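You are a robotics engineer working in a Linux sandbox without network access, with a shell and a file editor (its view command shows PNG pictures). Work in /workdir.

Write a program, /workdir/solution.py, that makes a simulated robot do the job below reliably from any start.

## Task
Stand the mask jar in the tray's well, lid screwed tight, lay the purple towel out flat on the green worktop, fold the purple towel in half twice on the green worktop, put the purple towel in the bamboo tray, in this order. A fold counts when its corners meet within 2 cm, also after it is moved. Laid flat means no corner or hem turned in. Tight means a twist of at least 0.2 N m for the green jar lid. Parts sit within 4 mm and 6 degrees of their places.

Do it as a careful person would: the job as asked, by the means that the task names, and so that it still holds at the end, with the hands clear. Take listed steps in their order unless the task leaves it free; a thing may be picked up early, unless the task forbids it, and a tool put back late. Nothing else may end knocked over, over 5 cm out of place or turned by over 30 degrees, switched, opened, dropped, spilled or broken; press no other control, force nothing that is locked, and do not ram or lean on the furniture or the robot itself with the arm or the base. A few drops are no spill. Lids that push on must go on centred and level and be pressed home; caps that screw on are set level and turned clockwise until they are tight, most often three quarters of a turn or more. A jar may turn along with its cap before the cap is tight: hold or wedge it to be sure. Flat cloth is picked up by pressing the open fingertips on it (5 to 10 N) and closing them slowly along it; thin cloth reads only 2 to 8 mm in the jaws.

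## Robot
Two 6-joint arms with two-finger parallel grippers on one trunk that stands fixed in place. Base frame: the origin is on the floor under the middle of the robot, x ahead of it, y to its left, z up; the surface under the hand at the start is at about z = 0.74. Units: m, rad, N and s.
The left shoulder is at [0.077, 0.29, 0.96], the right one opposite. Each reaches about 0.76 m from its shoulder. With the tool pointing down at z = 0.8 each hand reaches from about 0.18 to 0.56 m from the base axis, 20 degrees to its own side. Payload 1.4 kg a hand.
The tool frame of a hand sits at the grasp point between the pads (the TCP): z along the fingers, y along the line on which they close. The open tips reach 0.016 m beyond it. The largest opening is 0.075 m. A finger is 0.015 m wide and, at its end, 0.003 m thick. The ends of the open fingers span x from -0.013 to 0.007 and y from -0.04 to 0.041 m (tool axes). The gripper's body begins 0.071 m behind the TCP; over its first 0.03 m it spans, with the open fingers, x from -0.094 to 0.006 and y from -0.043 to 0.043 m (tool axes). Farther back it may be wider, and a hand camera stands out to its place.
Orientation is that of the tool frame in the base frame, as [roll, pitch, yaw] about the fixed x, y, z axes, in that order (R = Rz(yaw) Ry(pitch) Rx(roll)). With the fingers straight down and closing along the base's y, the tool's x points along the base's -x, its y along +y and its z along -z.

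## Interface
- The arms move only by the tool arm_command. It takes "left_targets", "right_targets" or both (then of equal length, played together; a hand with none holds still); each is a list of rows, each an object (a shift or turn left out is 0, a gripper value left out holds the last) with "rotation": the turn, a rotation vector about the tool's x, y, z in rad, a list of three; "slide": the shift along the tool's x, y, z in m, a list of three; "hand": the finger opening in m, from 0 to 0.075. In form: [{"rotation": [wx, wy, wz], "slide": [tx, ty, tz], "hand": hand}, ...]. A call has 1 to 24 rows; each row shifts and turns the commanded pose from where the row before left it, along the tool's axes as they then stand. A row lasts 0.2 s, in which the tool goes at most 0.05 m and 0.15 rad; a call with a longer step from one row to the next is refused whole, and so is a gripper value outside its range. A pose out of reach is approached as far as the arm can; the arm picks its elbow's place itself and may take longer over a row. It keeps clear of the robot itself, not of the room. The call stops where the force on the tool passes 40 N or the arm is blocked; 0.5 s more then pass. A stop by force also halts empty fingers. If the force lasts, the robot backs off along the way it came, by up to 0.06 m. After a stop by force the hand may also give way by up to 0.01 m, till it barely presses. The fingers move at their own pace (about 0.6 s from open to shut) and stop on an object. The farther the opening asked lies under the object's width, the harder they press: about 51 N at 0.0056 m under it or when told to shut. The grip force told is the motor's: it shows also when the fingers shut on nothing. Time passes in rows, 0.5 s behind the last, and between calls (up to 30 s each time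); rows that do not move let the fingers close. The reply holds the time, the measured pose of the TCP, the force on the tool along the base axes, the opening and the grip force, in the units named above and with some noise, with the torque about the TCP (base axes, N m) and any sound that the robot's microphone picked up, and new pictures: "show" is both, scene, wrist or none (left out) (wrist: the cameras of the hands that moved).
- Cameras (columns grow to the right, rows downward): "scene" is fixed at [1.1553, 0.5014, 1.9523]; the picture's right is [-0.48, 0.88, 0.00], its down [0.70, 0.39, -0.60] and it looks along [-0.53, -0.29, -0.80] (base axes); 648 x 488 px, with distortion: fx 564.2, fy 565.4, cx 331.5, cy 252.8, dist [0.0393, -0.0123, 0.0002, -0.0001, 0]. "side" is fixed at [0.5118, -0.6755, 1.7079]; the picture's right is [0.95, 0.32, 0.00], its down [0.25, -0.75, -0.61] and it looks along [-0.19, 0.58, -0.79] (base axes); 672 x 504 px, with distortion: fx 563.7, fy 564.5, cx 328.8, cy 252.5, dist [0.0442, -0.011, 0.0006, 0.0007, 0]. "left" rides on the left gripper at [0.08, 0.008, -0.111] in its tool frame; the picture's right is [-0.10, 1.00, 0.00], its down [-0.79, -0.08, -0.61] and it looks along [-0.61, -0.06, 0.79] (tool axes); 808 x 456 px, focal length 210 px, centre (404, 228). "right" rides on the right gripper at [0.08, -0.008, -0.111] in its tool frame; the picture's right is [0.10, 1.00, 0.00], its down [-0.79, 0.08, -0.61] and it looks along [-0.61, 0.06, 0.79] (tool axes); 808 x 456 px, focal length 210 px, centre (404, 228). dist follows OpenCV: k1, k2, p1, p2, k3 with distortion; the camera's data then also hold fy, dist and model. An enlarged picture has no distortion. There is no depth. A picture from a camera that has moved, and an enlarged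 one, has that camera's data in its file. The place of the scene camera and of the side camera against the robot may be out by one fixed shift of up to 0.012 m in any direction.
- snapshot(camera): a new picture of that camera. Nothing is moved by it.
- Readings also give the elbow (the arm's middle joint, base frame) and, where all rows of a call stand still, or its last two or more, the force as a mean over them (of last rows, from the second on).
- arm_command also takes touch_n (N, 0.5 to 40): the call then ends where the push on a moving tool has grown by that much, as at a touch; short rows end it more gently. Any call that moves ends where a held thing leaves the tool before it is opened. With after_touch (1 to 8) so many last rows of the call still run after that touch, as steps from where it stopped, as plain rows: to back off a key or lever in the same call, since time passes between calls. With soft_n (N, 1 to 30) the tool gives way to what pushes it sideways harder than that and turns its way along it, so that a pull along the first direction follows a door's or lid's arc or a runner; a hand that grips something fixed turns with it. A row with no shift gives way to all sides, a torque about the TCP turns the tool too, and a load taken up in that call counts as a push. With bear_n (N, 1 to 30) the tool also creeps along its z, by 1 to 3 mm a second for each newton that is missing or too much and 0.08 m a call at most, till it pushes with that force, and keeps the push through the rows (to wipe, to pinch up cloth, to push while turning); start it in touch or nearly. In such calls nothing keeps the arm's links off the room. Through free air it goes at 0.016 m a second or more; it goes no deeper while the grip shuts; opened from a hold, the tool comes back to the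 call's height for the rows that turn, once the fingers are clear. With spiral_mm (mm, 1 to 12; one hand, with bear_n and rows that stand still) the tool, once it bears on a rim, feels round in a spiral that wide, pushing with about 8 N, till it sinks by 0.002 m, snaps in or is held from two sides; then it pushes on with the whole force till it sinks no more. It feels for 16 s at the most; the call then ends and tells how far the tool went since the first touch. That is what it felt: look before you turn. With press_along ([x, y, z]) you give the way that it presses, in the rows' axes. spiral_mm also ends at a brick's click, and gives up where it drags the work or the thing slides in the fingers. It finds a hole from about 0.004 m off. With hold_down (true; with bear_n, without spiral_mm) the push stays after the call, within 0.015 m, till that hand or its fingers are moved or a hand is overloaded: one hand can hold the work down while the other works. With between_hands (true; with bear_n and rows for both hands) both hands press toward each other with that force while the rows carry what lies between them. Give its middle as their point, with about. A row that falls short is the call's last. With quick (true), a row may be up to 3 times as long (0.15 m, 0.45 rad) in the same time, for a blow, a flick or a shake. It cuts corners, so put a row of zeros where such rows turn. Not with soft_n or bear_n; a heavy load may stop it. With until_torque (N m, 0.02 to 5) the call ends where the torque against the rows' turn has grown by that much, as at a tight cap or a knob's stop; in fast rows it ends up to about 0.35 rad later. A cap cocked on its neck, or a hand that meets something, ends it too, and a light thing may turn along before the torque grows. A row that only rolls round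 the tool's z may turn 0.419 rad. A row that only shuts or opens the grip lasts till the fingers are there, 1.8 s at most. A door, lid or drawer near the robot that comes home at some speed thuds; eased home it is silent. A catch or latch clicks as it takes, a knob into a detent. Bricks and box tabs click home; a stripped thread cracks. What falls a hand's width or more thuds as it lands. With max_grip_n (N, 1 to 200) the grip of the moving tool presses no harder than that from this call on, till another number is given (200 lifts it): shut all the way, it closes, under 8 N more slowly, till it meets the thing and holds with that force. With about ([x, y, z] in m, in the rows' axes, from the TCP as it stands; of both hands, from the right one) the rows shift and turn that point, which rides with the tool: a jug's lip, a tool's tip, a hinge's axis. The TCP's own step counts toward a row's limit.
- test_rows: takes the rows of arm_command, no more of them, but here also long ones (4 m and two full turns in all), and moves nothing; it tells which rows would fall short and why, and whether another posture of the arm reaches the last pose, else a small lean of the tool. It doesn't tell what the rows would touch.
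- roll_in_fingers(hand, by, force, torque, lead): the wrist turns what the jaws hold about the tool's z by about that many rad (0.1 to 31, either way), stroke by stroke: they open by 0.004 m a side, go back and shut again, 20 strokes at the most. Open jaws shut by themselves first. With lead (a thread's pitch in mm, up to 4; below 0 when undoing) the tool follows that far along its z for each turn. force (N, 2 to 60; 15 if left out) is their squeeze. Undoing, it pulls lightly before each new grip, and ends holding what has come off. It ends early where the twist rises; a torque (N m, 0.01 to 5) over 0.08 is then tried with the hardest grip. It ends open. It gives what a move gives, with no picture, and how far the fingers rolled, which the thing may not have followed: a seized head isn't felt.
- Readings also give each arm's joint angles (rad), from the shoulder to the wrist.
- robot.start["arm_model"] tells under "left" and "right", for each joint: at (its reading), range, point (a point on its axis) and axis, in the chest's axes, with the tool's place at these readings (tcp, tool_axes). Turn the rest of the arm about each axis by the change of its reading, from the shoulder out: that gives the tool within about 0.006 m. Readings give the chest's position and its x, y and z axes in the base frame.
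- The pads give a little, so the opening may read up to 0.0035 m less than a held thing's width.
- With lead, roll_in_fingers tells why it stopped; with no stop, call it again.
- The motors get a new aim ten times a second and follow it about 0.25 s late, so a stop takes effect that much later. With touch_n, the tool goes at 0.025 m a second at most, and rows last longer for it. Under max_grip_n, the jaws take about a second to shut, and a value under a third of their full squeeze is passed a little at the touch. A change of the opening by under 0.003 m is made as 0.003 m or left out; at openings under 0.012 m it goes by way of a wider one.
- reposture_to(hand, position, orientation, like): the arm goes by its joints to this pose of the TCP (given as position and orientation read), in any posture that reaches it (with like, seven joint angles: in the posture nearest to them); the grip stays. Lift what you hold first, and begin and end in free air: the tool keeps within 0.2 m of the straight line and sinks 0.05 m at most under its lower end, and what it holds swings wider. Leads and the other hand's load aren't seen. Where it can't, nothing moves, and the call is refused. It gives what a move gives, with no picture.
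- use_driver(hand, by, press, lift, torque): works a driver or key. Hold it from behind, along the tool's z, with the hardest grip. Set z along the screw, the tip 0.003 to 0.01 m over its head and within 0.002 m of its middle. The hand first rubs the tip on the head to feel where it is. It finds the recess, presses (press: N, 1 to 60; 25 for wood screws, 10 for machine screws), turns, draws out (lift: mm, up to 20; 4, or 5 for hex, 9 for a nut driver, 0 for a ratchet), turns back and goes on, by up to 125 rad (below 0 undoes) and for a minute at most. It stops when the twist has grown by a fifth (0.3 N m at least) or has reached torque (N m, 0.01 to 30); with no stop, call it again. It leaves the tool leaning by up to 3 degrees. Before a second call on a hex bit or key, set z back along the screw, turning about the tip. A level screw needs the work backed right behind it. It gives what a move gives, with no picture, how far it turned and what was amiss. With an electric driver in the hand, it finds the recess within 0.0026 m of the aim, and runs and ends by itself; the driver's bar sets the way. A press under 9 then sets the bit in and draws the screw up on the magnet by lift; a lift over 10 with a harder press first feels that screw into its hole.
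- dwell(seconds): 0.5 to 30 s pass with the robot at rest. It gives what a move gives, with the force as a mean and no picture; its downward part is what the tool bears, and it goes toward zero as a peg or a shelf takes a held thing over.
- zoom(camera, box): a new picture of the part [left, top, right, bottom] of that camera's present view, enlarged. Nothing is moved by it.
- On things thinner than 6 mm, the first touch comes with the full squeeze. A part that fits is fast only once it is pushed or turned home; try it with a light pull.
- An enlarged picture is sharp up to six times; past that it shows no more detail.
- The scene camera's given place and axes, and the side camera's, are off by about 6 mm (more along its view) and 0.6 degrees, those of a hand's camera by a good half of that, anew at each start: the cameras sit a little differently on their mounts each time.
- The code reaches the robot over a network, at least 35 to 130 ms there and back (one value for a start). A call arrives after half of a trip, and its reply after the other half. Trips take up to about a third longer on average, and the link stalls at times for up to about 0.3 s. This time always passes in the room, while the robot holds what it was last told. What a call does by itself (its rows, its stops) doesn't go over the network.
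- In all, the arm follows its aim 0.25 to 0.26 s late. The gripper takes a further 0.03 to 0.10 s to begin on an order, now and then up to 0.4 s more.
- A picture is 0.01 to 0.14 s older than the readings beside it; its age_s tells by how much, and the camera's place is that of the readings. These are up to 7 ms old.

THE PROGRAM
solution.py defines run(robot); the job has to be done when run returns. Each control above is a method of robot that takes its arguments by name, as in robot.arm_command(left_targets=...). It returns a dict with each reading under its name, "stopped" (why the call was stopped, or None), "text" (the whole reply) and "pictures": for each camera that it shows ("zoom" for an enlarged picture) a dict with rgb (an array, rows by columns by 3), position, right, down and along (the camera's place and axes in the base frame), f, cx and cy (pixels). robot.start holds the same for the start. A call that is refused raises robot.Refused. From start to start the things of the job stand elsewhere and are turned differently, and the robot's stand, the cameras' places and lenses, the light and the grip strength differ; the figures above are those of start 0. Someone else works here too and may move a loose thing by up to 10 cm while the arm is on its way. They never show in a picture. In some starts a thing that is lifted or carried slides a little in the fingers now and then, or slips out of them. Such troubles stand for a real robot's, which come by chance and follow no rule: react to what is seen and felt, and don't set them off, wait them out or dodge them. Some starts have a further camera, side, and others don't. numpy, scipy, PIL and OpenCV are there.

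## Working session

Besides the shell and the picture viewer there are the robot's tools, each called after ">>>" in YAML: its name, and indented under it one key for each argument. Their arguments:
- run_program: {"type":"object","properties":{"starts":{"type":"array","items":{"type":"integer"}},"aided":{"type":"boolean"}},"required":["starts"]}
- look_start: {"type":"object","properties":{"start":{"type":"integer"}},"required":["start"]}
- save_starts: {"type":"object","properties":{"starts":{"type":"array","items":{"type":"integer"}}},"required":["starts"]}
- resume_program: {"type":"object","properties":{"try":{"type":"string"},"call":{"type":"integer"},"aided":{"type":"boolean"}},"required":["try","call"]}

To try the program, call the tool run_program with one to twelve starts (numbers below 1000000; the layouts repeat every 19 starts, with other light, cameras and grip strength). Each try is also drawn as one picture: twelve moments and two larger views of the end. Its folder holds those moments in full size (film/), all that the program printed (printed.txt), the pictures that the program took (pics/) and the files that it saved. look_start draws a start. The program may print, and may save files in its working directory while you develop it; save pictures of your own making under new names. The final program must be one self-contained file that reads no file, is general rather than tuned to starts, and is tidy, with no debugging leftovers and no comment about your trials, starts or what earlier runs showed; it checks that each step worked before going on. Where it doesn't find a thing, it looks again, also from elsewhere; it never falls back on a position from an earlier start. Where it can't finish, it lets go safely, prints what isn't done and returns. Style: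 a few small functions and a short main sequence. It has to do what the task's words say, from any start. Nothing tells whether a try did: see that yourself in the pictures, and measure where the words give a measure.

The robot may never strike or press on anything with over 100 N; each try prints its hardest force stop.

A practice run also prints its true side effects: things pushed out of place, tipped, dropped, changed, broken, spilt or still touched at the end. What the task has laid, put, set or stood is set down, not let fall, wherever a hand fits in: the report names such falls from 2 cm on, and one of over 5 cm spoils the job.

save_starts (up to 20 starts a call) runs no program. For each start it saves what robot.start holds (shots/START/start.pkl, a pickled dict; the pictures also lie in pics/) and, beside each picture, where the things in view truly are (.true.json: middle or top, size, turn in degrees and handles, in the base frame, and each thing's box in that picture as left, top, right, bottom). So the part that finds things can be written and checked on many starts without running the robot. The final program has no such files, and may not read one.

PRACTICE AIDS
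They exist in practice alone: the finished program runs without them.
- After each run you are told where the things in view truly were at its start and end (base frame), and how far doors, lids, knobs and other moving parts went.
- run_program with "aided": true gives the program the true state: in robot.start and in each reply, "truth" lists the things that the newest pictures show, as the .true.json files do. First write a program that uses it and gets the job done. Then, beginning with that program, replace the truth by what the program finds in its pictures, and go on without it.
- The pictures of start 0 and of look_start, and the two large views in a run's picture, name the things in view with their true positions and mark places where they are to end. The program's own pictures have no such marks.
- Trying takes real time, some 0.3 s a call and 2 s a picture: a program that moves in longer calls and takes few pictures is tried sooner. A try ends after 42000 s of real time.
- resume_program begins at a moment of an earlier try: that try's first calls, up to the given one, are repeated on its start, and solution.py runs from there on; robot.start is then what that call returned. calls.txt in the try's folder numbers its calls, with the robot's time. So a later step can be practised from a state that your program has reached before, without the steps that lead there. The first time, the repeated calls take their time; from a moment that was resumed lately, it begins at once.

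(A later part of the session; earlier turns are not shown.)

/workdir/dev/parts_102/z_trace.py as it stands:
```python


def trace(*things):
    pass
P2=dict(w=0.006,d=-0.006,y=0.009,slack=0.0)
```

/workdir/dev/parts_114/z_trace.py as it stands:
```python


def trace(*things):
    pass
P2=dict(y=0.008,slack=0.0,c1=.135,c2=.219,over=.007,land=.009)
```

```bash
cd /workdir/dev && cat parts/e_towel.py parts/z_trace.py
```

```text
# ---------------------------------------------------------------- seeing and pinching the towel

LENGTH, WIDTH = 0.435, 0.275
STRIP, PACKET = np.array([0.143, 0.445]), np.array([0.145, 0.228])     # what the towel covers when folded once and twice
HOLLOW = np.array([0.261, 0.18])                                       # the inside of the tray's big compartment
LAYER = 0.003                   # how much higher the pressed fingertips stay for each layer of cloth
LAYING = [(0, 1.06), (0.02, 0.95), (0.25, 0.84), (0.5, 0.65), (0.75, 0.38),
          (1, 0.07)]            # the hands' way in laying the towel out, as shares of their travel and of the hanging length


class Shape:
    """The part of the worktop that the towel covers, as some views show it."""

    def __init__(self, body, views, height=0.004, grid=Grid(cell=0.0015)):
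        towel = sum(grid.warp(view, is_towel(view) & view.clear, height) for view in views)
        bare = sum(grid.warp(view, is_worktop(view) | is_tray(view), height) for view in views)
        mask = (towel > 0.5) & (towel > 2.5 * bare - 0.5) & (body.worktop.room(grid.points) > 0.006)
        self.grid, self.mask = grid, ndimage.binary_fill_holes(largest(ndimage.binary_opening(mask)))
        self.doubt = 4 * towel * bare / np.maximum(towel + bare, 1) ** 2
        self.points = grid.points[self.mask]
        self.outline = grid.points[self.mask & ~ndimage.binary_erosion(self.mask)]
        self.share = len(self.points) * grid.cell ** 2 / (LENGTH * WIDTH)
        if len(self.points) < 100:
            raise Failed("the towel was not found")

    def tip(self, way):
        """The point that lies farthest along a way."""
        reach = self.points @ toward(way)
        return self.points[(reach > reach.max() - 0.001) & (norm(self.points - self.points[reach.argmax()]) < 0.02)].mean(0)

    def bulk(self, tip, radius=0.05):
        """How wide the band round a tip is on which the views disagree: the thicker the cloth lies, the wider."""
        return self.doubt[norm(self.grid.points - tip) < radius].sum() * self.grid.cell ** 2 / (2 * radius)

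    def size(self):
        return np.sort(norm(np.diff(box_round(self.outline)[:3], axis=0)))

    def wedge(self, tip, radius=0.05):
        """The way from a tip into the cloth, and half the angle that the cloth fills there."""
        points = self.points[norm(self.points - tip) < radius]
        return heading(points.mean(0) - tip), len(points) * (self.grid.cell / radius) ** 2

    def inside(self, point, margin):
        """The nearest point that lies well within the cloth."""
        depth = ndimage.distance_transform_edt(self.mask) * self.grid.cell
        points = self.grid.points[depth >= min(margin, depth.max())]
        return points[norm(points - point).argmin()]

    def rectangle(self, size):
        """The corners and the turn of the rectangle of this size whose sides best follow the outline."""
        fits = []
        for angle in np.radians(np.arange(-90, 90, 2)):
            axes = turn([0, 0, angle])[:2, :2]
            local = self.outline @ axes
            for corner in CORNERS:
                middle = corner * (np.percentile(corner * local, 95, axis=0) - np.divide(size, 2))
                beyond = (abs(local - middle) - np.divide(size, 2)).max(1)
                score = np.exp(-(beyond / 0.012) ** 2).mean() - 2 * (beyond > 0.02).mean()
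                fits.append((score, (middle + CORNERS * size / 2) @ axes.T, angle))
        return max(fits, key=lambda fit: fit[0])[1:]

    def corner(self, way, near=0.035, far=0.1):
        """Where the two edges that run toward the tip along a way would meet."""
        tip = self.tip(way)
        offsets = self.outline - tip
        ring, side = (norm(offsets) > near) & (norm(offsets) < far), offsets @ toward(way + np.pi / 2) > 0
        normals, levels = [], []
        for points in self.outline[ring & side], self.outline[ring & ~side]:
            if len(points) < 10:
                return tip + 0.03 * toward(way)
            normals.append(np.linalg.svd(points - points.mean(0), full_matrices=False)[2][1])
            levels.append(normals[-1] @ points.mean(0))
        return np.linalg.lstsq(normals, levels, rcond=0.2)[0] if abs(np.dot(*normals)) < 0.5 else tip + 0.03 * toward(way)

    def survey(self):
        """For the towel spread out: its turn, its four tips, and how much is missing at each."""
        ideal, angle = self.rectangle((WIDTH, LENGTH))
        ways = angle + np.arctan2(*CORNERS.T[::-1])
        tips = np.array([self.tip(way) for way in ways])
        blunt = np.array([(self.corner(way) - tip) @ toward(way) for way, tip in zip(ways, tips)])
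        return angle, ideal, tips, np.maximum(blunt, norm(ideal - tips) - 0.025)


def see_towel(body, height=0.004):
    look_round(body)
    shape = Shape(body, body.views, height)
    trace("shape", shape, body.views)
    return shape


def holds_cloth(arm):
    return 0.0015 < arm.gap < 0.028


def postures(body, arm, points, yaw, slack=0.0, pitch=0.0):
    """The axes with which the hand can work at points of the worktop; first those nearest to a yaw and a pitch."""
    tries = [(abs(lean - pitch) + 0.8 * abs(swing), lean, yaw + swing) for lean in np.arange(-0.6, 0.81, 0.1)
             for swing in np.arange(-slack, slack + 0.01, 0.15)]
    for _, pitch, yaw in sorted(tries):
        axes = facing(yaw, pitch)
        if body.fits(arm, *((at(point + by * toward(outward(arm, point)), height), axes)
                            for point in np.reshape(points, (-1, 2)) for by, height in ((0.01, 0.05), (0, 0.018)))):
            yield axes


def reaching(body, arm, points, yaw, slack=0.0, pitch=0.0):
    return choose(postures(body, arm, points, yaw, slack, pitch), "reach the towel")


def fingertips(point, height, axes):
    """The tool's pose at which the middle between the fingertips lies at this height over a point."""
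    return at(point, height) - TIP * axes[:, 2], axes


def pressing(arm, point, axes, force, layers=1):
    return fingertips(point, 0.002 + LAYER * layers - arm.give(point, force), axes)


def press_on(body, spots, opening, force, layers=1):
    """Presses the open fingertips on the cloth at each hand's point and axes."""
    height = 0.002 + LAYER * layers
    body.travel({arm: fingertips(point, height + 0.025, axes) for arm, (point, axes) in spots.items()}, 0.1, hand=opening, rest=0)
    if body.move({arm: [fingertips(point, height + 0.012, axes), pressing(arm, point, axes, force, layers)]
                  for arm, (point, axes) in spots.items()}, step=0.015):
        raise Failed("a hand was stopped over the towel")


def shut_on(body, arms):
    body.grip(arms, 0, 30)
    trace("pinch", *arms)
    if not all(map(holds_cloth, arms)):
        raise Failed("the fingers missed the towel")


def pinch(body, spots, opening, force, layers=1):
    press_on(body, spots, opening, force, layers)
    shut_on(body, spots)


def pinch_top(body, arm, point, axes, opening=0.045, layers=1):
    """Pinches the uppermost layer alone: a bite that takes more, or nothing, is tried again smaller or larger."""
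    for _ in range(2):
        with suppress(Failed):
            pinch(body, {arm: (point, axes)}, opening, 8, layers)
            if arm.gap < 0.0058:
                return
        opening *= 0.68 if holds_cloth(arm) else 1.25
        body.grip([arm], 0.04)
    pinch(body, {arm: (point, axes)}, opening, 8, layers)


def lead(body, paths, **options):
    """Moves hands that hold the towel through their points, heights and axes."""
    stopped = body.move({arm: [fingertips(*one) for one in path] for arm, path in paths.items()}, **{"step": 0.025, **options})
    if stopped or not ("hand" in options or all(map(holds_cloth, paths))):
        raise Failed("the towel was lost on the way")


def lay_down(body):
    """After a mishap: lays down what the hands still hold of the towel, and opens them."""
    for arm in body.arms:
        if arm.lost:
            body.renew_aim(arm)
    holding = [arm for arm in body.arms if holds_cloth(arm) and arm.pose[0][2] > TOP + 0.04]
    if holding:
        middle = work_place(body)
        body.move({arm: [raised(arm.aimed, 0.05), fingertips(middle + [0.03, arm.sign * 0.13], 0.12, facing()),
                         fingertips(middle + [0.08, arm.sign * 0.16], 0.015, facing())] for arm in holding}, step=0.025)
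    body.grip(body.arms, OPEN)
    rest(body)


# ---------------------------------------------------------------- spreading the towel

def work_place(body):
    """Where the middle of the spread towel is to lie."""
    return np.array([max(0.275, body.worktop.near + 0.03) + WIDTH / 2, max(0.0, body.tray.middle[1] + 0.375)])


class Edge:
    """Two tips that are taken for the ends of one of the towel's edges. The hand from across the worktop takes the first."""

    def __init__(self, body, shape, tips):
        self.middle, self.length = np.mean(tips, axis=0), norm(tips[0] - tips[1])
        first = body.left if self.middle[1] < work_place(body)[1] else body.right
        self.tips = dict(zip((first, body.other(first)), sorted(tips, key=lambda tip: norm(tip - first.points[0, :2]))))
        self.angle = wrap(heading(self.tips[body.left] - self.tips[body.right]) - np.pi / 2)
        self.side = np.sign((self.middle - shape.points.mean(0)) @ toward(self.angle))      # 1: far edge, -1: near edge
        self.kind = self.side if self.length > 0.31 else 0
        self.beyond = max(norm(tip - arm.points[0, :2]) for arm, tip in self.tips.items()) - 0.595      # the arms' reach
        self.slant = 0.9 * np.sign(self.angle - 0.2)        # how the hands are turned if they lay the towel out by a short edge


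def likely_edge(body, shape):
    """The straight edge with the cleanest corners; one that has just failed to open the towel gives way to others."""
    tips = []
    for tip in sorted(map(shape.tip, np.radians(np.arange(0, 360, 15))), key=lambda tip: shape.wedge(tip)[1]):
        if all(norm(tip - other) > 0.04 for other, _ in tips):
            tips.append((tip, 5 * abs(shape.wedge(tip, 0.025)[1] - 1.05) + 1.4 * np.log(shape.bulk(tip) + 0.002)))
    costs = {}
    for ends, flaws in (zip(*pair) for pair in combinations(tips, 2)):
        edge = Edge(body, shape, ends)
        excess = edge.length - (LENGTH if edge.kind else WIDTH) - 0.005
        crooked = norm(np.linspace(*ends, 20)[:, None] - shape.outline).min(1).mean()
        repeats = sum(kind == edge.kind and abs(share - shape.share) < 0.06 for share, kind in body.tried[-4:])
        gain = abs(edge.kind) * (12 * max(0, shape.share - 0.6) - 0.3 * edge.side)
        costs[edge] = sum(flaws) + max(-14 * excess, 290 * excess) + 55 * crooked + 2.5 * repeats + 2 * (edge.beyond > 0) - gain
    return choose(sorted(costs, key=costs.get), "take the towel")


def grip_spot(body, shape, arm, tip, side, slant):
    """Where, and with which axes, a hand pinches a tip as an end of the far (1) or near (-1) edge."""
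    inward, half = shape.wedge(tip)
    swing = arm.sign * side * min(half, 0.9)
    point = tip + 0.037 * toward(inward + 0.44 * swing)
    trace("grip", point, wrap(inward + swing + arm.sign * np.pi / 2 - slant))
    return point, reaching(body, arm, point, wrap(inward + swing + arm.sign * np.pi / 2 - slant), slack=1.8)


def slide(body, shape, point, shift):
    """Presses on the towel near a point and slides it by a shift."""
    point, layers = shape.inside(point, 0.035), 1 / max(shape.share, 0.3)
    arm = body.left if (point + shift / 2)[1] > 0 else body.right
    axes = reaching(body, arm, [point, point + shift], outward(arm, point), slack=0.6)
    press_on(body, {arm: (point, axes)}, 0.05, 6, layers)
    body.go(arm, *(pressing(arm, one, axes, 6, layers) for one in np.linspace(point, point + shift, 5)), step=0.02)
    trace("slid", point, shift, arm)


def take_edge(body, shape, edge):
    """Pinches both ends of an edge; where the hands lack room, the first one draws its end aside. Gives how far apart they are."""
    (first, tip), (second, other) = edge.tips.items()
    slant = edge.slant * (0.22 < edge.length < 0.31)
    point, axes = grip_spot(body, shape, first, tip, edge.side, slant)
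    pinch_top(body, first, point, axes)
    if first.sign * (point - other)[1] < 0.22:
        aside = first.sign * toward(np.clip(edge.angle, -0.5, 0.5) + np.pi / 2)
        point = np.clip(other + aside * (edge.length - 0.025 if edge.length > 0.22 else 0.34), [0.3, -1], [0.53, 1])
        lead(body, {first: [(first.aimed[0][:2], 0.04, axes), (point, 0.04, facing())]})
        body.travel({second: (at(other + [0, second.sign * 0.05], 0.18), facing())}, rest=2)
        way, shape = shape.wedge(other)[0] + np.pi, Shape(body, [look(body, second)], grid=Grid(other - 0.17, other + 0.17, 0.0015))
        other = shape.tip(way)
        trace("shape", shape, [look(body, second)])
    other, axes = grip_spot(body, shape, second, other, edge.side, slant)
    pinch_top(body, second, other, axes)
    return norm(point - other)


def stretch(body, y, apart):
    """Lifts the towel, and moves the hands apart till the edge between them is taut; gives how far apart they are then."""
    apart = np.clip(apart - 0.04, 0.17, 0.38)
    lead(body, {arm: [(arm.aimed[0][:2], 0.06, arm.aimed[1]), ([0.42, y + arm.sign * apart / 2], 0.2, facing())] for arm in body.arms})
    for apart in np.arange(apart, 0.42, 0.02):
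        lead(body, {arm: [([0.4, y + arm.sign * apart / 2], 0.29, facing())] for arm in body.arms}, rest=2)
        lag = sum(arm.sign * (arm.aimed[0] - arm.pose[0])[1] for arm in body.arms)
        if lag > 0.018:
            break
    trace("stretch", apart, lag, body.left.gap, body.right.gap)
    return apart - lag + 0.008


def lay_along(body, start, end, hang, across, stroke):
    """Lets the towel hang over one place and lays it toward another. across leads from these to the left hand.
    As they open, the fingers stroke the corners flat, outward and by stroke."""
    for steps in LAYING[:1], LAYING[1:]:
        lead(body, {arm: [(start + by * (end - start) + arm.sign * across, share * hang, facing()) for by, share in steps]
                    for arm in body.arms}, step=0.04, rest=3)
    body.move({arm: [pressing(arm, end + arm.sign * across, facing(), 3)] for arm in body.arms}, step=0.01)
    body.move({arm: [pressing(arm, end + arm.sign * 1.15 * across + stroke, facing(), 3)] for arm in body.arms},
              step=0.005, hand=(0.004, 0.06))


def lay_out(body, apart, side, slant):
    """Lifts the towel by the edge that the hands hold and lays it down, drawing it on a little so that nothing stays tucked under."""
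    x, y = work_place(body)
    half = stretch(body, y, apart) / 2
    if half < 0.135:
        start, end = np.c_[[0.35, 0.4], (y - 0.25, min(0.29, y + 0.22)) if side * slant > 0 else (0.32, y - 0.15)]
        lay_along(body, start, end, 0.39, half * toward(slant + np.pi / 2), 0.025 * unit(end - start))
    else:
        start, end = np.c_[(x - 0.155, x + 0.17) if side > 0 else (0.65, x - 0.125), [y, y]]
        lay_along(body, start, end, 0.26, np.array([0, half]), 0)


def fetch(body, shape):
    """Lifts the towel off the tray and lays it on the worktop."""
    arm, place = body.right, work_place(body)
    point = shape.inside(place - [0.1, 0], 0.03)
    pinch(body, {arm: (point, reaching(body, arm, point, 0, slack=1.2))}, 0.045, 8, layers=4)
    lead(body, {arm: [(point, 0.1, facing()), (point + [0.03, 0], 0.36, facing()), (place - [0.05, 0], 0.3, facing()),
                      (place + [-0.03, 0.1], 0.04, facing(0.8, 0.4))]})
    body.grip([arm], OPEN)


def lies_flat(body, shape):
    """Whether the towel lies where it is to be folded, with no corner or hem turned in."""
    if shape.share < 0.995 - 0.005 * min(3, sum(share > 0.97 for share, _ in body.tried)):
        return False
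    angle, ideal, _, missing = shape.survey()
    trace("survey", angle, missing, ideal.mean(0) - work_place(body))
    return missing.max() < 0.011 and abs(angle) < 0.2 and norm(ideal.mean(0) - work_place(body) - [0.025, 0]) < 0.055


def spread_step(body, shape):
    """Takes the step that brings the towel nearer to lying flat. A heap is first taken by its two far tips."""
    if (body.tray.outside(shape.points) < 0).mean() > 0.15:
        return fetch(body, shape)
    heap = shape.share < 0.45 and not body.tried
    edge = Edge(body, shape, [shape.tip(np.pi / 4), shape.tip(-np.pi / 4)]) if heap else likely_edge(body, shape)
    trace("edge", edge.length, edge.angle, edge.side, edge.beyond)
    if edge.beyond > 0:
        point = edge.middle + 0.05 * unit(shape.points.mean(0) - edge.middle)
        return slide(body, shape, point, min(edge.beyond + 0.05, 0.2) * unit([0.25, 0] - edge.middle))
    body.tried.append((shape.share, edge.kind))
    return lay_out(body, take_edge(body, shape, edge), edge.side, edge.slant)


def trace(*things):
    pass
P2=dict(y=0.008,slack=0.001,c1=dict(left=.1305,right=.133),c2=.218,over=-.004,land=.009)
```

```bash
cd /workdir/dev && cat parts/c_things.py; cat exp78.py exp68.py; cat ck.py ck2.py
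```

```text
# ---------------------------------------------------------------- finding the jar, its lid and the tray

def is_lid(view):
    return (view.tint[..., 0] > 0.14) & (view.tint[..., 1] > 0.03)


def is_lid_side(view):
    """The lid's green also under the coloured light that things beside it throw back."""
    return (view.tint[..., 0] > -0.1) & (view.tint.sum(-1) > 0.15)


def is_jar(view):
    return (abs(view.tint - [-0.2, -0.07]) < [0.13, 0.19]).all(-1)


def is_cream(view):
    return norm(view.tint - [-0.11, 0.06]) < 0.07


def is_tray(view):
    return (view.tint[..., 0] < -0.17) & (view.tint[..., 1] > 0.05)


def is_towel(view):
    return (view.tint[..., 0] < -0.22) & (view.tint[..., 1] < -0.34)


class Round:
    """A round thing: the height at which it is held, and its circular edges as radius, height and the colour inside.
    It may be tipped about its middle, and lie by lift above the worktop."""

    def __init__(self, name, level, circles, hollow=False, tipped=(0, 0, 0), lift=0.0):
        self.name, self.level, self.hollow, self.tests = name, level + lift, hollow, [circle[2] for circle in circles]
        angles, axes = np.linspace(0, 2 * np.pi, 48, endpoint=False), turn(tipped)
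        self.circle = np.repeat(np.arange(len(circles)), len(angles))
        radius, height = np.array([circle[:2] for circle in circles])[self.circle].T[..., None]
        self.outward = np.tile(np.c_[np.cos(angles), np.sin(angles), 0 * angles], (len(circles), 1)) @ axes.T
        self.height, self.axis, half = height.max() + lift, axes[:, 2], height.max() / 2
        self.points = radius * self.outward + (height - half) * self.axis + (half + lift) * UP
        self.faces = (1.0 * (height == height.max()) - (height == height.min())) * self.axis

    def shown(self, eye):
        """How well each point shows as an edge to an eye, which is given in the thing's own axes."""
        rays = unit(eye - self.points)
        side = (rays * self.outward).sum(1) * np.where((rays * self.faces).sum(1) > 0, -1, 1)
        return np.clip(4 * side, self.hollow, 1)


JAR_EDGES = [(0.0271, 0.052, is_lid), (0.0275, 0.039, is_lid_side), (0.0265, 0.001, is_jar)]
LID = Round("the lid", 0.009, [(0.0271, 0.0128, is_lid), (0.0275, 0.0, is_lid_side)])
SHUT_JAR = Round("the closed jar", 0.043, JAR_EDGES)
RAISED_JAR = Round("the jar", 0.01, JAR_EDGES[:2] + [(0.0265, 0.001, lambda view: view.clear)])
OPEN_JAR = Round("the jar", 0.022, [(0.0238, 0.048, is_jar), (0.0205, 0.048, lambda view: is_jar(view) | is_cream(view)),
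                                    (0.027, 0.036, is_jar), (0.0265, 0.001, is_jar)], True)
WELL = Round("the well", 0.02, [(*edge, is_tray) for edge in ((0.0333, 0.0225), (0.0302, 0.0225), (0.028, 0.0195), (0.028, 0.005))], True)


def spot(body, test, height, least):
    """Where the last look round showed a disc of a colour at a height, with at least this share of it; else None."""
    grid = Grid(cell=0.003)
    share = ndimage.white_tophat(ndimage.gaussian_filter(grid.share(body.views, test, height)[0], 1), round(0.08 / grid.cell))
    score = ndimage.gaussian_filter(share, 0.012 / grid.cell) * (body.worktop.room(grid.points) > 0.01)
    return grid.points.reshape(-1, 2)[score.argmax()] if score.max() > least else None


def spot_lid(body):
    return spot(body, is_lid, 0.008, 0.2)


def spot_open_jar(body):
    return spot(body, is_cream, 0.043, 0.3)


def match(view, thing, poses, ways, reach, hidden, doubt=0.0):
    """Shifts each pose of a thing along two ways till its circles lie on edges of the view; gives the best, and how well.
    doubt is what it costs to lie away from the first pose."""
    colours, expected = np.array([test(view) for test in thing.tests]), poses[0]
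    scale, corner = view.focal / norm(poses[0][0] - view.place), np.array(view.rgb.shape[1::-1]) - 1
    for step, count in ((0.001, round(reach / 0.001)), (0.00025, 5)):
        logs = np.log(cv2.GaussianBlur(view.rgb.astype(np.float32), (0, 0), 0.7 + 0.5 * step * scale) + 20)
        logs[hidden] = np.nan
        steps = step * np.arange(-count, count + 1)
        shifts, found = np.stack(np.meshgrid(steps, steps), -1).reshape(-1, 2) @ ways, []
        for place, axes in poses:
            deep, *sides = (view.pixels(place + shifts[:, None] + (thing.points + side * thing.outward) @ axes.T)
                            for side in (-0.0015, -step - 0.0003, step + 0.0003))
            inner, outer = (cv2.remap(logs, np.float32(side), None, cv2.INTER_LINEAR, borderValue=(np.nan,) * 3) for side in sides)
            column, row = np.moveaxis(np.clip(deep + 0.5, 0, corner).astype(int), -1, 0)
            scores = np.nan_to_num(np.sqrt(norm(inner - outer)) * colours[thing.circle, row, column] - 0.22)
            scores = (scores * thing.shown((view.place - place) @ axes)).mean(1)
            scores -= doubt * (norm(place + shifts - expected[0]) + 0.02 * norm(turn_between(expected[1], axes)))
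            found.append(((place + shifts[scores.argmax()], axes), scores.max()))
        poses = [pose for pose, _ in found]
    return max(found, key=lambda one: one[1])


def outline(view, thing, pose):
    """The part of the view that a thing covers."""
    corners = cv2.convexHull(np.int32(view.pixels(pose[0] + (thing.points + 0.001 * thing.outward) @ pose[1].T)))
    return cv2.fillConvexPoly(np.zeros(view.rgb.shape[:2], np.uint8), corners, 1) > 0


def surroundings(point, top, bottom=0.0):
    return np.array([at(point, height) + [x, y, 0] for x in (-0.045, 0.045) for y in (-0.045, 0.045) for height in (bottom, top)])


def measure(view, thing, point, height=0.0, hidden=False, reach=0.017):
    """Just where an upright thing is that is expected near a point."""
    hidden = hidden | ~view.clear
    pose, score = match(view, thing, [(at(point, height), np.eye(3))], np.eye(3)[:2], reach, hidden)
    shown = outline(view, thing, pose) & ~hidden
    share = (np.any([test(view) for test in thing.tests], axis=0) & shown).sum() / (shown.sum() + 1)
    trace("measure", view, thing, pose, score, share)
    if share + 2.5 * score < 0.72:
        raise Failed(f"{thing.name} isn't where it was seen")
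    return pose[0][:2]


class Tray:
    """Where the last look round showed the tray: along runs from its big compartment to its well, left across that."""

    def __init__(self, body):
        grid, views = Grid(), [view for view in body.views if view.arm is body.right]
        wood, cloth = (grid.share(views, test, 0.026)[0] for test in (is_tray, is_towel))
        mask = (wood + cloth > 0.8) & (body.worktop.room(grid.points) > -0.005)
        mask = largest(ndimage.binary_opening(ndimage.binary_closing(mask, iterations=3), iterations=3), wood > 0.8) & (wood > 0.8)
        corners = box_round(grid.points[ndimage.binary_opening(mask)])
        across, along = sorted((corners[1] - corners[0], corners[2] - corners[1]), key=norm)
        if abs(norm(along) - 0.344) > 0.04 or abs(norm(across) - 0.19) > 0.025:
            raise Failed("the tray was not found")
        self.along = unit(along) * np.sign(along[0])
        self.angle, self.left = heading(self.along), toward(heading(self.along) + np.pi / 2)
        end = corners.mean(0) + self.along * norm(along) / 2
        self.well, self.middle, self.hollow = (end - by * self.along for by in (0.04, 0.172, 0.208))

    def outside(self, places):
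        """How far places lie outside the tray."""
        return (abs((places - self.middle) @ np.c_[self.along, self.left]) - [0.172, 0.095]).max(-1)


def clearance(body, places, others=(), tray=True):
    """How far places lie from the towel, the round things at the other points and the tray."""
    grid = Grid(cell=0.004)
    towel = ndimage.binary_opening(grid.share(body.views, is_towel, 0.01)[0] > 0.5, iterations=2)
    room = grid.read(ndimage.distance_transform_edt(~towel) * grid.cell, places)
    if tray:
        room = np.clip(body.tray.outside(places), 0, room)
    return np.min([room] + [norm(places - point) - 0.028 for point in others], axis=0)
Q=dict(mode='all')
def lay(b,tag):
    c=fresh(b)[TR['ord']];say(b.robot.n,'LAY',tag,np.round((c-TOP*UP)*1e3).astype(int).tolist());return c
def flat(b,n=14):
    def spread_(b):
        TR['shape']=shape=see_towel(b)
        if lies_flat(b,shape): return True
        spread_step(b,shape)
    return persist(b,spread_,lay_down,n)
def tray_at(b): return np.round(true_of(b,'bamboo tray')[:2]*1e3)
def cycle(b,redo):
    if not flat(b): return
    trace('FLAT');d=fresh(b)[:,:2];TR['ord']=[np.argmax(d@k) for k in([1,1],[-1,1],[-1,-1],[1,-1])]
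    first_fold(b,TR['shape']);b.folds=1;lay(b,'F1')
    c=second_fold(b,see_towel(b,.008));b.folds,b.closed=2,np.pi;stacked_corners(b,c);lay(b,'F2')
    if redo: rest(b);b.folds=0;b.tried=[(0,0)];unfold(b,c);return
    for i in range(4):
        shape=see_towel(b,.015)
        if norm(shape.points.mean(0)-b.tray.hollow)<.06: break
        if i: lay(b,'SH')
        stow_step(b,shape)
    else: return
    lay(b,'IN');t=tray_at(b)
    for tag,more in(('SQ',.03),('SQ2',.03)):
        square_against_wall(b,shape,more);shape=see_towel(b,.015);lay(b,tag);say('size',shape.size()*1e3,'tray',tray_at(b)-t,'over',(abs((shape.outline-b.tray.hollow)@np.c_[b.tray.along,b.tray.left])-HOLLOW/2).max(0)*1e3)
    zshot(b,f'e{b.robot.n}',(*(b.tray.middle-[.18,.1]),0),(*(b.tray.middle+[.18,.1]),.05))
_t9=trace
def trace(tag,*a):
    b=TR['b']
    if tag in('creases','creases2'): pass
    elif tag=='crease': say(b.robot.n,tag,np.array(a)*1e3)
    elif tag=='crease2': say(b.robot.n,tag,np.r_[a[0],a[1]]*1e3,a[2])
    elif tag=='four':
        n=b.robot.n
        for k,v in enumerate(a[0][::-1]): keep(f'f2_{n-2+k}',v)
        T=fresh(b)[TR['ord']];pickle.dump((a[1],T),open(f'f2_{n}.true','wb'));e=(a[2]-T[:,:2])*1e3
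        say(n,'four',a[3],np.round(e-np.nanmedian(e,0)).tolist())
    else: _t9(tag,*a)
def run(robot):
    import traceback
    t=time.time();b=begin(robot)
    if Q['mode']=='unfold':
        c=fresh(b);TR['ord']=np.argsort(c[:,2]);c=c[TR['ord']][2,:2];persist(b,lambda b:unfold(b,c) or 1,lay_down,1);flat(b,4);return
    if not b.tight: say('JAR DONE',persist(b,jar_step,put_back,16))
    for i in range(3):
        say(b.robot.n,'PARAMS',i,P2)
        try: cycle(b,i==0)
        except Failed as e:
            say('CYCLE FAILED',e)
            with suppress(Failed): lay_down(b)
        except Exception: say(traceback.format_exc());break
        b.folds=0;b.tried=[(0,0)]
        if b.robot.n>600: break
    say('wall',time.time()-t,b.reply['t'])
def side(b,c,name,yaw,pitch,dist,h=.03):
    L=b.left;F=facing(yaw,pitch);cam=at(c[:2]-dist*toward(yaw),0);p=cam-F@CAMERA;p[2]=TOP+h
    if not b.fits(L,(p,F)): return say(name,'no fit')
    b.travel({L:(p,F)},.1,hand=OPEN,rest=2)
    v=look(b,L,surroundings(c,.04));name+=str(b.robot.n);keep(name,v);cv2.imwrite(name+'.png',v.rgb[::-1,::-1,::-1]);pickle.dump(fresh(b),open(name+'.pkl','wb'))
_second=second_fold
def second_fold(b,s):
    _second(b,s);c=fresh(b).mean(0);b.travel({b.right:station(b.right,REST)})
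    side(b,c,'ka',-1.57,.8,.2);side(b,c,'kb',-2.1,.8,.2)
def run(robot):
    t=time.time()
    try:
        b=begin(robot)
        if not b.tight or not hasattr(b,'tray'): say('JAR DONE',persist(b,jar_step,put_back,16))
        say('TOWEL DONE',persist(b,towel_step,lay_down,40));trace('stack','FINAL')
        say('CHECK',persist(b,jar_step,put_back,3))
        b.robot.snapshot(camera='scene');say('jar',true_of(b,'mask jar')*1e3,b.tray.well*1e3)
        say('wall',time.time()-t,b.reply['t'])
    except Exception:
        import traceback;say(traceback.format_exc())
from util import *
import lib,glob,os
from lay import *
def sets(run='114'):
    out=[]
    for d in sorted(glob.glob(f'/workdir/runs/{run}_start*'),key=lambda s:int(s.split('start')[1])):
        ns=sorted(int(os.path.basename(f)[3:-5]) for f in glob.glob(d+'/f2_*.view'));g=[]
        for n in ns:
            if g and n-g[-1][-1]<12: g[-1].append(n)
            else: g.append([n])
        for k in g: out.append((d.split('/')[-1]+'@%d'%k[0],[lview(f'{d}/f2_{n}.view') for n in k],*pickle.load(open(f'{d}/f2_{k[-1]}.true','rb'))))
    return out
if __name__=='__main__':
    S=sets();print(len(S),[len(s[1]) for s in S]);ims=[]
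    for name,vs,c,T in S[int(sys.argv[1]):int(sys.argv[2])]:
        for v in vs:
            I=(255*(v.rgb/255)**.6).astype(np.uint8)
            for p in v.pixels(T): cv2.circle(I,(int(p[0]),int(p[1])),3,(255,255,0),-1)
            m=v.pixels(lib.at(c,.017)).astype(int);I=cv2.getRectSubPix(I,(400,240),(float(m[0]),float(m[1])));ims.append(I[::-1,::-1])
    montage(ims,6,'/workdir/pics/m.png',size=(300,180))
from ck import *
from lib import *
np.set_printoptions(linewidth=200,precision=1,suppress=True)
TH=float(os.environ.get('TH',-.27))
def tips4(views,point,way=np.pi/4,show=None):
    grid,tips=Grid(point-0.04,point+0.04,0.0005),[]
    masks=[largest(ndimage.median_filter(v.tint[...,1]<TH,5)) for v in views]
    for h in np.arange(0,0.04,0.001):
        points=np.r_[grid.points[np.min([grid.warp(v,m,h) for v,m in zip(views,masks)],0)>0.5],[point-1-h*9]]
        reach=points@toward(way)
        tips.append(points[reach>reach.max()-0.001].mean(0))
    tips=np.array(tips)
    steps=np.minimum(norm(np.diff(tips,axis=0)),.003);flaw=np.r_[1,steps[1:]+steps[:-1],1]
    lv=min(((a,b,c,d) for a in range(1,6) for b in range(a+4,13) for c in range(b+3,30) for d in range(c+5,40)),key=lambda l:flaw[list(l)].sum())
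    if show is not None: show+=masks
    return tips[list(lv)],lv,flaw[list(lv)]
if __name__=='__main__':
  ims=[]
  for name,vs,c,T in sets():
    M=[];p,lv,fl=tips4(vs,c,show=M);e=(p-T[:,:2])*1e3;e-=np.median(e,0)
    print(name[9:],lv,np.round((T[:,2]-TOP)*1e3).astype(int),np.round(e).astype(int).tolist(),'%.0f %.0f'%(spread(p)*1e3,spread(T)*1e3),fl*1e3)
    for v,m in zip(vs,M):
        q=v.pixels(at(c,.017));ims.append(cv2.getRectSubPix(m.astype(np.uint8)*255,(400,240),(float(q[0]),float(q[1])))[::-1,::-1])
  montage(ims,9,'/workdir/pics/m.png',size=(170,100))
```

```bash
cd /workdir/dev && cat parts/b_vision.py
```

```text
# ---------------------------------------------------------------- pictures

HAND_OUTLINE = np.array([[-0.34, -0.21], [0.36, -0.21], [0.93, 0.36], [0.7, 0.9], [0.5, 1.2], [-0.5, 1.2],
                         [-0.75, 0.8], [-0.96, 0.34]])       # where a hand's camera sees its own gripper
GREY = np.array([-0.21, -0.14])                              # the tint of white, grey and black things


def chroma(rgb, blur=0.8):
    """Log ratios of green to red and to blue: they hardly change with shade."""
    logs = np.log(cv2.GaussianBlur(rgb.astype(np.float32), (0, 0), blur) + 8)
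    return logs[..., 1:2] - logs[..., 0::2]


class View:
    """A picture of a hand's camera, with that camera's true pose."""

    def __init__(self, picture, arm):
        self.rgb, self.arm, self.joints = picture["rgb"], arm, arm.joints
        self.focal, self.centre = picture["f"], np.array([picture["cx"], picture["cy"]]) - 0.5
        self.given = (np.array(picture["position"], float),
                      square_up(np.c_[picture["right"], picture["down"], picture["along"]]))
        self.place, self.axes = self.posed(arm.errors)

    def posed(self, errors):
        return self.arm.corrected(self.joints, *self.given, errors, mount=True)

    @cached_property
    def tint(self):
        """Chroma against the worktop's."""
        return chroma(self.rgb) - self.arm.colour

    def pixels(self, points):
        seen = (np.asarray(points, float) - self.place) @ self.axes
        return self.centre + self.focal * seen[..., :2] / np.maximum(seen[..., 2:], 1e-3)

    def rays(self, pixels):
        flat = (np.asarray(pixels, float) - self.centre) / self.focal
        return np.concatenate([flat, np.ones_like(flat[..., :1])], -1) @ self.axes.T

    def ground(self, pixels, height=0.0):
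        rays = self.rays(pixels)
        return self.place[:2] + rays[..., :2] * (TOP + height - self.place[2]) / rays[..., 2:]

    def beside_hand(self):
        mask = np.ones(self.rgb.shape[:2], np.uint8)
        cv2.fillPoly(mask, [np.round(self.centre + self.focal * HAND_OUTLINE).astype(np.int32)], 0)
        return mask

    def beside_frame(self):
        """Where the robot's own frame doesn't hide the worktop."""
        rays = self.rays(np.moveaxis(np.indices(self.rgb.shape[:2])[::-1], 0, -1))
        drop = max(self.place[2] - TOP - 0.05, 0)
        return (self.place[0] - BAR - 0.005) * -rays[..., 2] + drop * rays[..., 0] > 0

    @cached_property
    def clear(self):
        """Where the picture shows something other than the black parts of the robot."""
        dark = cv2.GaussianBlur(self.rgb, (0, 0), 1).max(2) < 95
        dark &= norm(self.tint - GREY) < 0.25
        dark = cv2.morphologyEx(dark.astype(np.uint8), cv2.MORPH_OPEN, np.ones((3, 3)))
        return cv2.dilate(dark, np.ones((5, 5))) == 0


def sample(image, pixels, outside=0.0):
    return ndimage.map_coordinates(image.astype(np.float32), [pixels[..., 1], pixels[..., 0]], order=1, cval=outside)


class Grid:
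    """A map of the worktop's plane as an array: rows along x, columns along y."""

    def __init__(self, low=(0.05, -0.65), high=(1.0, 0.7), cell=0.002):
        self.low, self.cell = np.array(low), cell
        self.shape = tuple(np.ceil((np.array(high) - low) / cell).astype(int))
        self.points = self.place(np.moveaxis(np.indices(self.shape), 0, -1))

    def place(self, index):
        return self.low + self.cell * np.asarray(index)

    def index(self, place):
        return (np.asarray(place)[..., :2] - self.low) / self.cell

    def read(self, image, places):
        return sample(image, self.index(places)[..., ::-1])

    def warp(self, view, image, height=0.0):
        pixels = view.pixels(np.dstack([self.points, np.full(self.shape, TOP + height)])).astype(np.float32)
        return cv2.remap(image.astype(np.float32), pixels, None, cv2.INTER_LINEAR)

    def share(self, views, test, height=0.0):
        """For each cell, the share of the views that see it in which it passes the test, and their number."""
        passed, seen = np.zeros(self.shape), np.zeros(self.shape)
        for view in views:
            passed += self.warp(view, test(view) & view.clear, height)
            seen += self.warp(view, view.clear, height)
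        return passed / np.maximum(seen, 0.5), seen


def worktop_colour(views):
    """The commonest chroma of what lies in front of the robot."""
    points = Grid((0.3, -0.15), (0.7, 0.38), 0.01).points.reshape(-1, 2)
    colours = []
    for view in views:
        pixels = view.pixels(np.c_[points, np.full(len(points), TOP)])
        pixels = pixels[(sample(view.beside_hand(), pixels) > 0.9) & (sample(view.rgb[..., 1], pixels) > 70)]
        colours.append(chroma(view.rgb)[tuple(pixels.astype(int).T[::-1])])
    colours = np.concatenate(colours)
    return np.median(colours[norm(colours - np.median(colours, axis=0)) < 0.08], axis=0)


def is_worktop(view):
    return norm(view.tint) < 0.09


def largest(mask, counted=True):
    """The connected part of a mask that has most of the counted cells."""
    labels, count = ndimage.label(mask)
    return labels == 1 + np.argmax(np.bincount(labels[mask & counted], minlength=2)[1:]) if count else mask


def box_round(points):
    """The corners of the smallest rectangle that holds the points."""
    return cv2.boxPoints(cv2.minAreaRect(np.float32(points * 1000))) / 1000 if len(points) else np.zeros((4, 2))


def steepest(image, points, normals, reach, width=2.0):
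    """Along each normal, where the image rises most: that pixel, the rise, and the values before and after it."""
    steps = np.arange(-reach - width, reach + width + 0.01, 0.5)
    values = sample(image, points[:, None] + normals[:, None] * steps[:, None], np.nan)
    span = int(4 * width)
    rise = np.nan_to_num(values[:, span:] - values[:, :-span], nan=-1e3)
    best, rows = rise.argmax(1), np.arange(len(points))
    near = np.clip(best[:, None] + np.arange(-4, 5), 0, rise.shape[1] - 1)
    weight = np.maximum(rise[rows[:, None], near] - 0.6 * rise[rows, best, None], 1e-9)
    offset = -reach + 0.5 * (weight * near).sum(1) / weight.sum(1)
    inside = (best > 0) & (best < rise.shape[1] - 1) & (rise.min(1) > -1e3)
    return points + normals * offset[:, None], np.where(inside, rise[rows, best], 0.0)


def pixel_normals(view, points, along, across):
    """The pixels of points on a line, and unit normals to it in the picture on the side of across."""
    pixels = view.pixels(points)
    normals = unit(view.pixels(points + 1e-3 * along) - pixels)[:, ::-1] * [1, -1]
    side = np.sign(((view.pixels(points + 1e-3 * across) - pixels) * normals).sum(1))
    return pixels, normals * side[:, None]


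# ---------------------------------------------------------------- calibration

SURVEY = [((0.28, 0.28, 0.98), (0.0, 0.0, 0.0)), ((0.38, 0.15, 0.96), (-0.4, 0.0, 0.0)),
          ((0.46, 0.24, 0.92), (-0.9, 0.0, 0.0)), ((0.47, 0.32, 0.97), (-0.1, 0.2, 0.0)),
          ((0.38, 0.33, 0.95), (0.7, 0.0, 0.0)), ((0.36, 0.22, 0.93), (0.3, 0.35, 0.2)),
          ((0.30, 0.16, 0.93), (-0.1, 0.0, -0.25)), ((0.36, 0.25, 1.0), (-0.3, 0.0, 0.0))]
REST = (0.28, 0.41, 0.99), (-0.25, 0.0, 0.0)
FINGERTIPS = np.array([[0.0042, -0.0395, 0.016], [0.0045, 0.0391, 0.016]])   # as the camera sees the open fingers' ends
ERROR_SIZES = np.r_[[0.007] * 3, [0.05] * 3, [0.015] * 3, [0.01] * 2, [0.005] * 3, [0.005] * 3]
PLAY = np.r_[[0.0015] * 3, [0.0004] * 3]


class Worktop:
    """The worktop's rectangle: its turn, and how far its near, far, right and left edges lie from the origin."""

    def __init__(self, numbers):
        self.numbers = np.array(numbers, float)
        self.near, self.far, self.right, self.left = numbers[1:]
        self.axes = turn([0, 0, numbers[0]])

    def edge(self, which, shares):
        """Points along one edge, its direction, and the way inward."""
        across, along = (0, 1) if which < 2 else (1, 0)
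        low, high = self.numbers[1 + 2 * along:3 + 2 * along]
        points = (self.numbers[1 + which] * self.axes[:, across] + TOP * UP
                  + np.outer(low + shares * (high - low), self.axes[:, along]))
        return points, self.axes[:, along], self.axes[:, across] * (-1) ** which

    def room(self, places):
        """How far places lie inside the edges."""
        local = np.asarray(places)[..., :2] @ self.axes[:2, :2]
        return np.minimum(local - [self.near, self.right], [self.far, self.left] - local).min(-1)


def rough_worktop(views):
    grid = Grid(cell=0.004)
    green = grid.share(views, is_worktop)[0] > 0.4
    green = largest(ndimage.binary_opening(green, iterations=2))
    if green.sum() * grid.cell ** 2 < 0.2:
        raise Failed("the green worktop was not found")
    places = grid.points[green]
    angle = (np.radians(cv2.minAreaRect(places.astype(np.float32))[2]) + np.pi / 4) % (np.pi / 2) - np.pi / 4
    local = places @ turn([0, 0, angle])[:2, :2]
    return Worktop(np.r_[angle, np.percentile(local, [0.1, 99.9], axis=0).T.ravel()])


def worktop_edges(views, worktop, reach):
    """Rows of view, edge and the ray in the camera's axes, for the points at which the views show an edge."""
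    found = []
    for number, view in enumerate(views):
        green = cv2.GaussianBlur(view.rgb.astype(np.float32) @ np.float32([-0.6, 1, -0.4]), (0, 0), 0.7)
        clear, plain = view.beside_hand() & view.beside_frame(), is_worktop(view)
        for which in range(4):
            points, along, inward = worktop.edge(which, np.linspace(0.03, 0.97, 50))
            pixels, normals = pixel_normals(view, points, along, inward)
            pixels, rise = steepest(green, pixels, normals, reach)
            good = (rise > 8) & (sample(plain, pixels + 6 * normals) > 0.9) & (sample(clear, pixels - 3 * normals) > 0.9)
            rays = view.rays(pixels[good]) @ view.axes
            found.append(np.c_[np.tile([number, which], (len(rays), 1)), rays])
    return np.concatenate(found)


def shared_features(views):
    """Rows of two views and the rays, in their cameras' axes, to a feature that both show."""
    sift, matcher = cv2.SIFT_create(700, contrastThreshold=0.015, enable_precise_upscale=True), cv2.BFMatcher()
    marks, rays, found = [], [], []
    for view in views:
        mask = view.beside_hand() & view.clear
        keys, mark = sift.detectAndCompute(cv2.cvtColor(view.rgb, cv2.COLOR_RGB2GRAY), mask)
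        marks.append(mark)
        rays.append(view.rays(np.reshape([key.pt for key in keys], (-1, 2))) @ view.axes)
    for i in range(len(views)):
        for j in range(i):
            if min(len(rays[i]), len(rays[j])) > 10:
                pairs = sorted((a.distance / (b.distance + 1e-6), a.queryIdx, a.trainIdx)
                               for a, b in matcher.knnMatch(marks[i], marks[j], k=2))
                found += [np.r_[i, j, rays[i][a], rays[j][b]] for ratio, a, b in pairs[:80] if ratio < 0.72]
    return np.array(found)


def seen_fingertips(views):
    """The rays, in the camera's axes, to the ends of the open fingers, which stay put while all else moves."""
    image = np.median([view.rgb[185:245, 320:490].max(2) for view in views], axis=0).astype(np.float32)
    image = cv2.resize(image, None, fx=4, fy=4, interpolation=cv2.INTER_CUBIC)
    dark = image < (np.percentile(image, 3) + np.median(image)) / 2
    tips = []
    for first in (0, 340):
        rows, columns = np.nonzero(largest(dark[:, first:first + 340]))
        end = rows < rows.min() + 8
        tips.append([320 + (first + columns[end].mean() - 1.5) / 4, 185 + (rows.min() - 2) / 4])
    return (np.array(tips) - views[0].centre) / views[0].focal


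def calibrate(arms, views):
    """Fits the arms' errors, so that all views agree on their features and on a level, square worktop."""
    pairs = shared_features(views)
    first, second = pairs[:, :2].astype(int).T
    owner = [arms.index(view.arm) for view in views]
    tips = [seen_fingertips([view for view in views if view.arm is arm]) for arm in arms]
    sizes = np.r_[ERROR_SIZES, ERROR_SIZES, np.ones(5), np.tile(PLAY, len(views))]
    focal, edges = views[0].focal, np.zeros((0, 5))

    def cameras(x):
        poses = [view.posed(x[17 * k:17 * k + 17]) for view, k in zip(views, owner)]
        return np.array([pose[0] for pose in poses]), np.array([pose[1] for pose in poses])

    def tip_misses(x):
        misses = []
        for k, arm in enumerate(arms):
            view, errors = views[owner.index(k)], x[17 * k:17 * k + 17]
            tool, camera = arm.corrected(view.joints, *arm.chain(view.joints)[:2], errors), view.posed(errors)
            seen = (tool[0] + FINGERTIPS @ tool[1].T - camera[0]) @ camera[1]
            misses.append((seen[:, :2] / seen[:, 2:] - tips[k]).ravel() * focal)
        return np.concatenate(misses)

    def misses(x, places, axes):
        play = x[39:].reshape(-1, 6)
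        places, axes = places + play[:, 3:], Rotation.from_rotvec(play[:, :3]).as_matrix() @ axes
        a, b = np.einsum("nij,nj->ni", axes[first], pairs[:, 2:5]), np.einsum("nij,nj->ni", axes[second], pairs[:, 5:])
        base = places[first] - places[second]
        across_a, across_b = np.cross(base, a), np.cross(base, b)
        features = (across_a * b).sum(1) / np.hypot(norm(across_a), norm(across_b) + 1e-9)
        number, which = edges[:, :2].astype(int).T
        lines = [Worktop(x[34:39]).edge(k, np.zeros(1)) for k in range(4)]
        point, along = np.array([line[0][0] for line in lines]), np.array([line[1] for line in lines])
        plane = np.einsum("nji,nj->ni", axes[number], np.cross(point[which] - places[number], along[which]))
        return focal * np.r_[features, (plane * edges[:, 2:]).sum(1) / norm(plane[:, :2])]

    def adjust(x, scales):
        for scale in scales:
            posed, nudges = cameras(x), 1e-6 * np.eye(len(x))
            now, tip = misses(x, *posed), tip_misses(x)
            slope = np.stack([misses(x + d, *(cameras(x + d) if k < 34 else posed)) - now
                              for k, d in enumerate(nudges)], 1) / 1e-6
            tip_slope = np.stack([tip_misses(x + d) - tip if k < 34 else 0 * tip for k, d in enumerate(nudges)], 1) / 1e-6
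            weight = 0.5 * scale ** 2 / (scale ** 2 + now ** 2) ** 2
            tip_weight = 4 / (1 + (tip / 10) ** 2)
            prior = np.where(sizes < 1, sizes ** -2, 0)
            x = x - np.linalg.solve((slope.T * weight) @ slope + (tip_slope.T * tip_weight) @ tip_slope + np.diag(prior + 10),
                                    slope.T @ (weight * now) + tip_slope.T @ (tip_weight * tip) + prior * x)
        for k, arm in enumerate(arms):
            arm.errors = x[17 * k:17 * k + 17]
        for view, play in zip(views, x[39:].reshape(-1, 6)):
            place, axes = view.posed(view.arm.errors)
            view.place, view.axes = place + play[3:], turn(play[:3]) @ axes
        return x, now

    x, _ = adjust(np.zeros(len(sizes)), (25, 15, 8, 4, 2, 1, 1))
    x[34:39] = rough_worktop(views).numbers
    for reach, scales in ((14, (6, 3, 2)), (5, (1.5, 1, 0.7, 0.7))):
        edges = worktop_edges(views, Worktop(x[34:39]), reach)
        x, left = adjust(x, scales)
    if (abs(left[:len(pairs)]) < 1).sum() < 200 or (abs(left[len(pairs):]) < 1).sum() < 150:
        raise Failed("the hands' cameras could not be calibrated")
    return Worktop(x[34:39])


def station(arm, numbers):
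    """The pose that is given for the left hand, mirrored for the right one."""
    (x, y, z), (yaw, pitch, roll) = numbers
    return np.array([x, arm.sign * y, z]), facing(arm.sign * yaw, pitch, arm.sign * roll)


def rest(body, arms=None):
    """Takes the hands out of the way, the higher one first."""
    for arm in sorted(arms or body.arms, key=lambda arm: -arm.pose[0][2]):
        body.travel({arm: station(arm, REST)})


def scan(body, stations):
    """Looks round with both hands, which end at rest; keeps the views."""
    body.views = []
    for one in stations:
        body.travel({arm: station(arm, one) for arm in body.arms}, rest=2, hand=OPEN, show="wrist")
        body.views += [View(body.reply["pictures"][arm.side], arm) for arm in body.arms]
    return body.views


def survey(body):
    """The first look round, by which the hands are calibrated."""
    views = scan(body, SURVEY + [REST])
    for arm in body.arms:
        arm.colour = worktop_colour([view for view in views if view.arm is arm])
    body.worktop = calibrate(body.arms, views)
    body.tray = Tray(body)
    return views


def look_round(body):
    """Looks anew where everything is; a tray that is covered is taken to be where it last showed."""
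    scan(body, (SURVEY[1], SURVEY[3], REST))
    with suppress(Failed):
        body.tray = Tray(body)


def look(body, arm, points=None):
    """A new view of a hand's camera; with points, enlarged to the part that holds them."""
    if points is None:
        return View(body.robot.snapshot(camera=arm.side)["pictures"][arm.side], arm)
    whole = look(body, arm)
    pixels, size = whole.pixels(points), np.array(whole.rgb.shape[1::-1])
    half = np.clip((np.ptp(pixels, axis=0) / size).max(), 1 / 6, 1) * size / 2
    middle = np.clip((pixels.min(0) + pixels.max(0)) / 2, half, size - half)
    box = [int(round(edge)) for edge in (*(middle - half), *(middle + half))]
    return View(body.robot.zoom(camera=arm.side, box=box)["pictures"]["zoom"], arm)
```

```bash
cd /workdir/runs && grep -h -i "approached\|refus\|FAILED" 119_start*/dev.txt | cut -c1-420 | head -50
```

```text
  ! 341 arm_command ["right hand out of reach, approached as far as the arm can: row 20 (row 20: the arm would meet the robot's body; short by 0.004 m and 0.0 rad)"]
  ! 346 arm_command ["right hand out of reach, approached as far as the arm can: row 1 (row 1: the arm would meet the robot's body; short by 0.012 m and 0.0 rad)"]
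  ! 351 arm_command ["right hand out of reach, approached as far as the arm can: row 1 (row 1: the arm would meet the robot's body; short by 0.012 m and 0.0 rad)"]
351 FAILED a hand was stopped over the towel
  ! 572 arm_command ['right hand out of reach, approached as far as the arm can: row 7 (row 7: the arm would meet the other arm; short by 0.01 m and 0.07 rad)']
  ! 576 arm_command ['right hand out of reach, approached as far as the arm can: row 2 (row 2: the arm would meet the other arm; short by 0.017 m and 0.105 rad)']
  ! 580 arm_command ['right hand out of reach, approached as far as the arm can: row 1 (row 1: the arm would meet the other arm; short by 0.017 m and 0.105 rad)']
580 FAILED a hand was stopped on its way
179 FAILED the fingers missed the towel
366 FAILED the fingers missed the towel
CYCLE FAILED the towel was lost on the way
413 FAILED the fingers missed the towel
CYCLE FAILED the towel isn't where it was seen
  ! 502 arm_command ["right hand out of reach, approached as far as the arm can: row 1 (row 1: the arm can't take that pose from this posture; short by 0.0 m and 0.052 rad)"]
  ! 533 arm_command ["right hand out of reach, approached as far as the arm can: row 1 (row 1: the arm can't take that pose from this posture; short by 0.0 m and 0.087 rad)"]
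  ! 539 arm_command ["right hand out of reach, approached as far as the arm can: row 1 (row 1: the arm can't take that pose from this posture; short by 0.0 m and 0.07 rad)"]
  ! 167 arm_command ['left hand out of reach, approached as far as the arm can: row 6 (row 6: the arm would meet the other arm; short by 0.006 m and 0.0 rad)']
  ! 171 arm_command ['left hand out of reach, approached as far as the arm can: row 1 (row 1: the arm would meet the other arm; short by 0.006 m and 0.0 rad)']
  ! 176 arm_command ['left hand out of reach, approached as far as the arm can: row 6 (row 6: the arm would meet the other arm; short by 0.006 m and 0.0 rad)']
176 FAILED a hand was stopped over the towel
  ! 181 arm_command ['right hand out of reach, approached as far as the arm can: row 1 (row 1: the arm would meet the other arm; short by 0.009 m and 0.0 rad)']
  ! 185 arm_command ['right hand out of reach, approached as far as the arm can: row 2 (row 2: the arm would meet the other arm; short by 0.016 m and 0.035 rad)']
185 FAILED a hand was stopped on its way
  ! 218 arm_command ['right hand out of reach, approached as far as the arm can: row 5 (row 5: the arm would meet the other arm; short by 0.011 m and 0.0 rad)']
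  ! 222 arm_command ['right hand out of reach, approached as far as the arm can: row 3 (row 3: the arm would meet the other arm; short by 0.009 m and 0.0 rad)']
  ! 226 arm_command ['right hand out of reach, approached as far as the arm can: row 3 (row 3: the arm would meet the other arm; short by 0.01 m and 0.0 rad)']
226 FAILED a hand was stopped on its way
  ! 227 arm_command ['left hand out of reach, approached as far as the arm can: row 1 (row 1: the arm would meet the other arm; short by 0.032 m and 0.035 rad)']
CYCLE FAILED the towel was lost on the way
CYCLE FAILED the fingers missed the towel
520 FAILED the fingers missed the towel
42 FAILED the jar isn't where it was seen
  ! 255 arm_command ['right hand out of reach, approached as far as the arm can: row 5 (row 5: the arm would meet the other arm; short by 0.014 m and 0.017 rad)']
CYCLE FAILED the fingers missed the towel
613 FAILED the towel was not found
537 FAILED the fingers missed the towel
81 FAILED a hand was stopped on its way
154 FAILED the closed jar slipped out of the fingers
CYCLE FAILED the towel was lost on the way
CYCLE FAILED the towel's ends were not seen together
508 FAILED the fingers missed the towel
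554 FAILED the fingers missed the towel
141 FAILED a hand was stopped on its way
618 FAILED the fingers missed the towel
  ! 620 arm_command ["right hand out of reach, approached as far as the arm can: row 1 (row 1: the arm can't take that pose from this posture; short by 0.0 m and 0.087 rad)"]
  ! 633 arm_command ["right hand out of reach, approached as far as the arm can: row 1 (row 1: the arm can't take that pose from this posture; short by 0.0 m and 0.087 rad)"]
673 FAILED the towel was not found
707 FAILED the fingers missed the towel
  ! 576 arm_command ["right hand out of reach, approached as far as the arm can: row 1 (row 1: the arm can't take that pose from this posture; short by 0.0 m and 0.052 rad)"]
```

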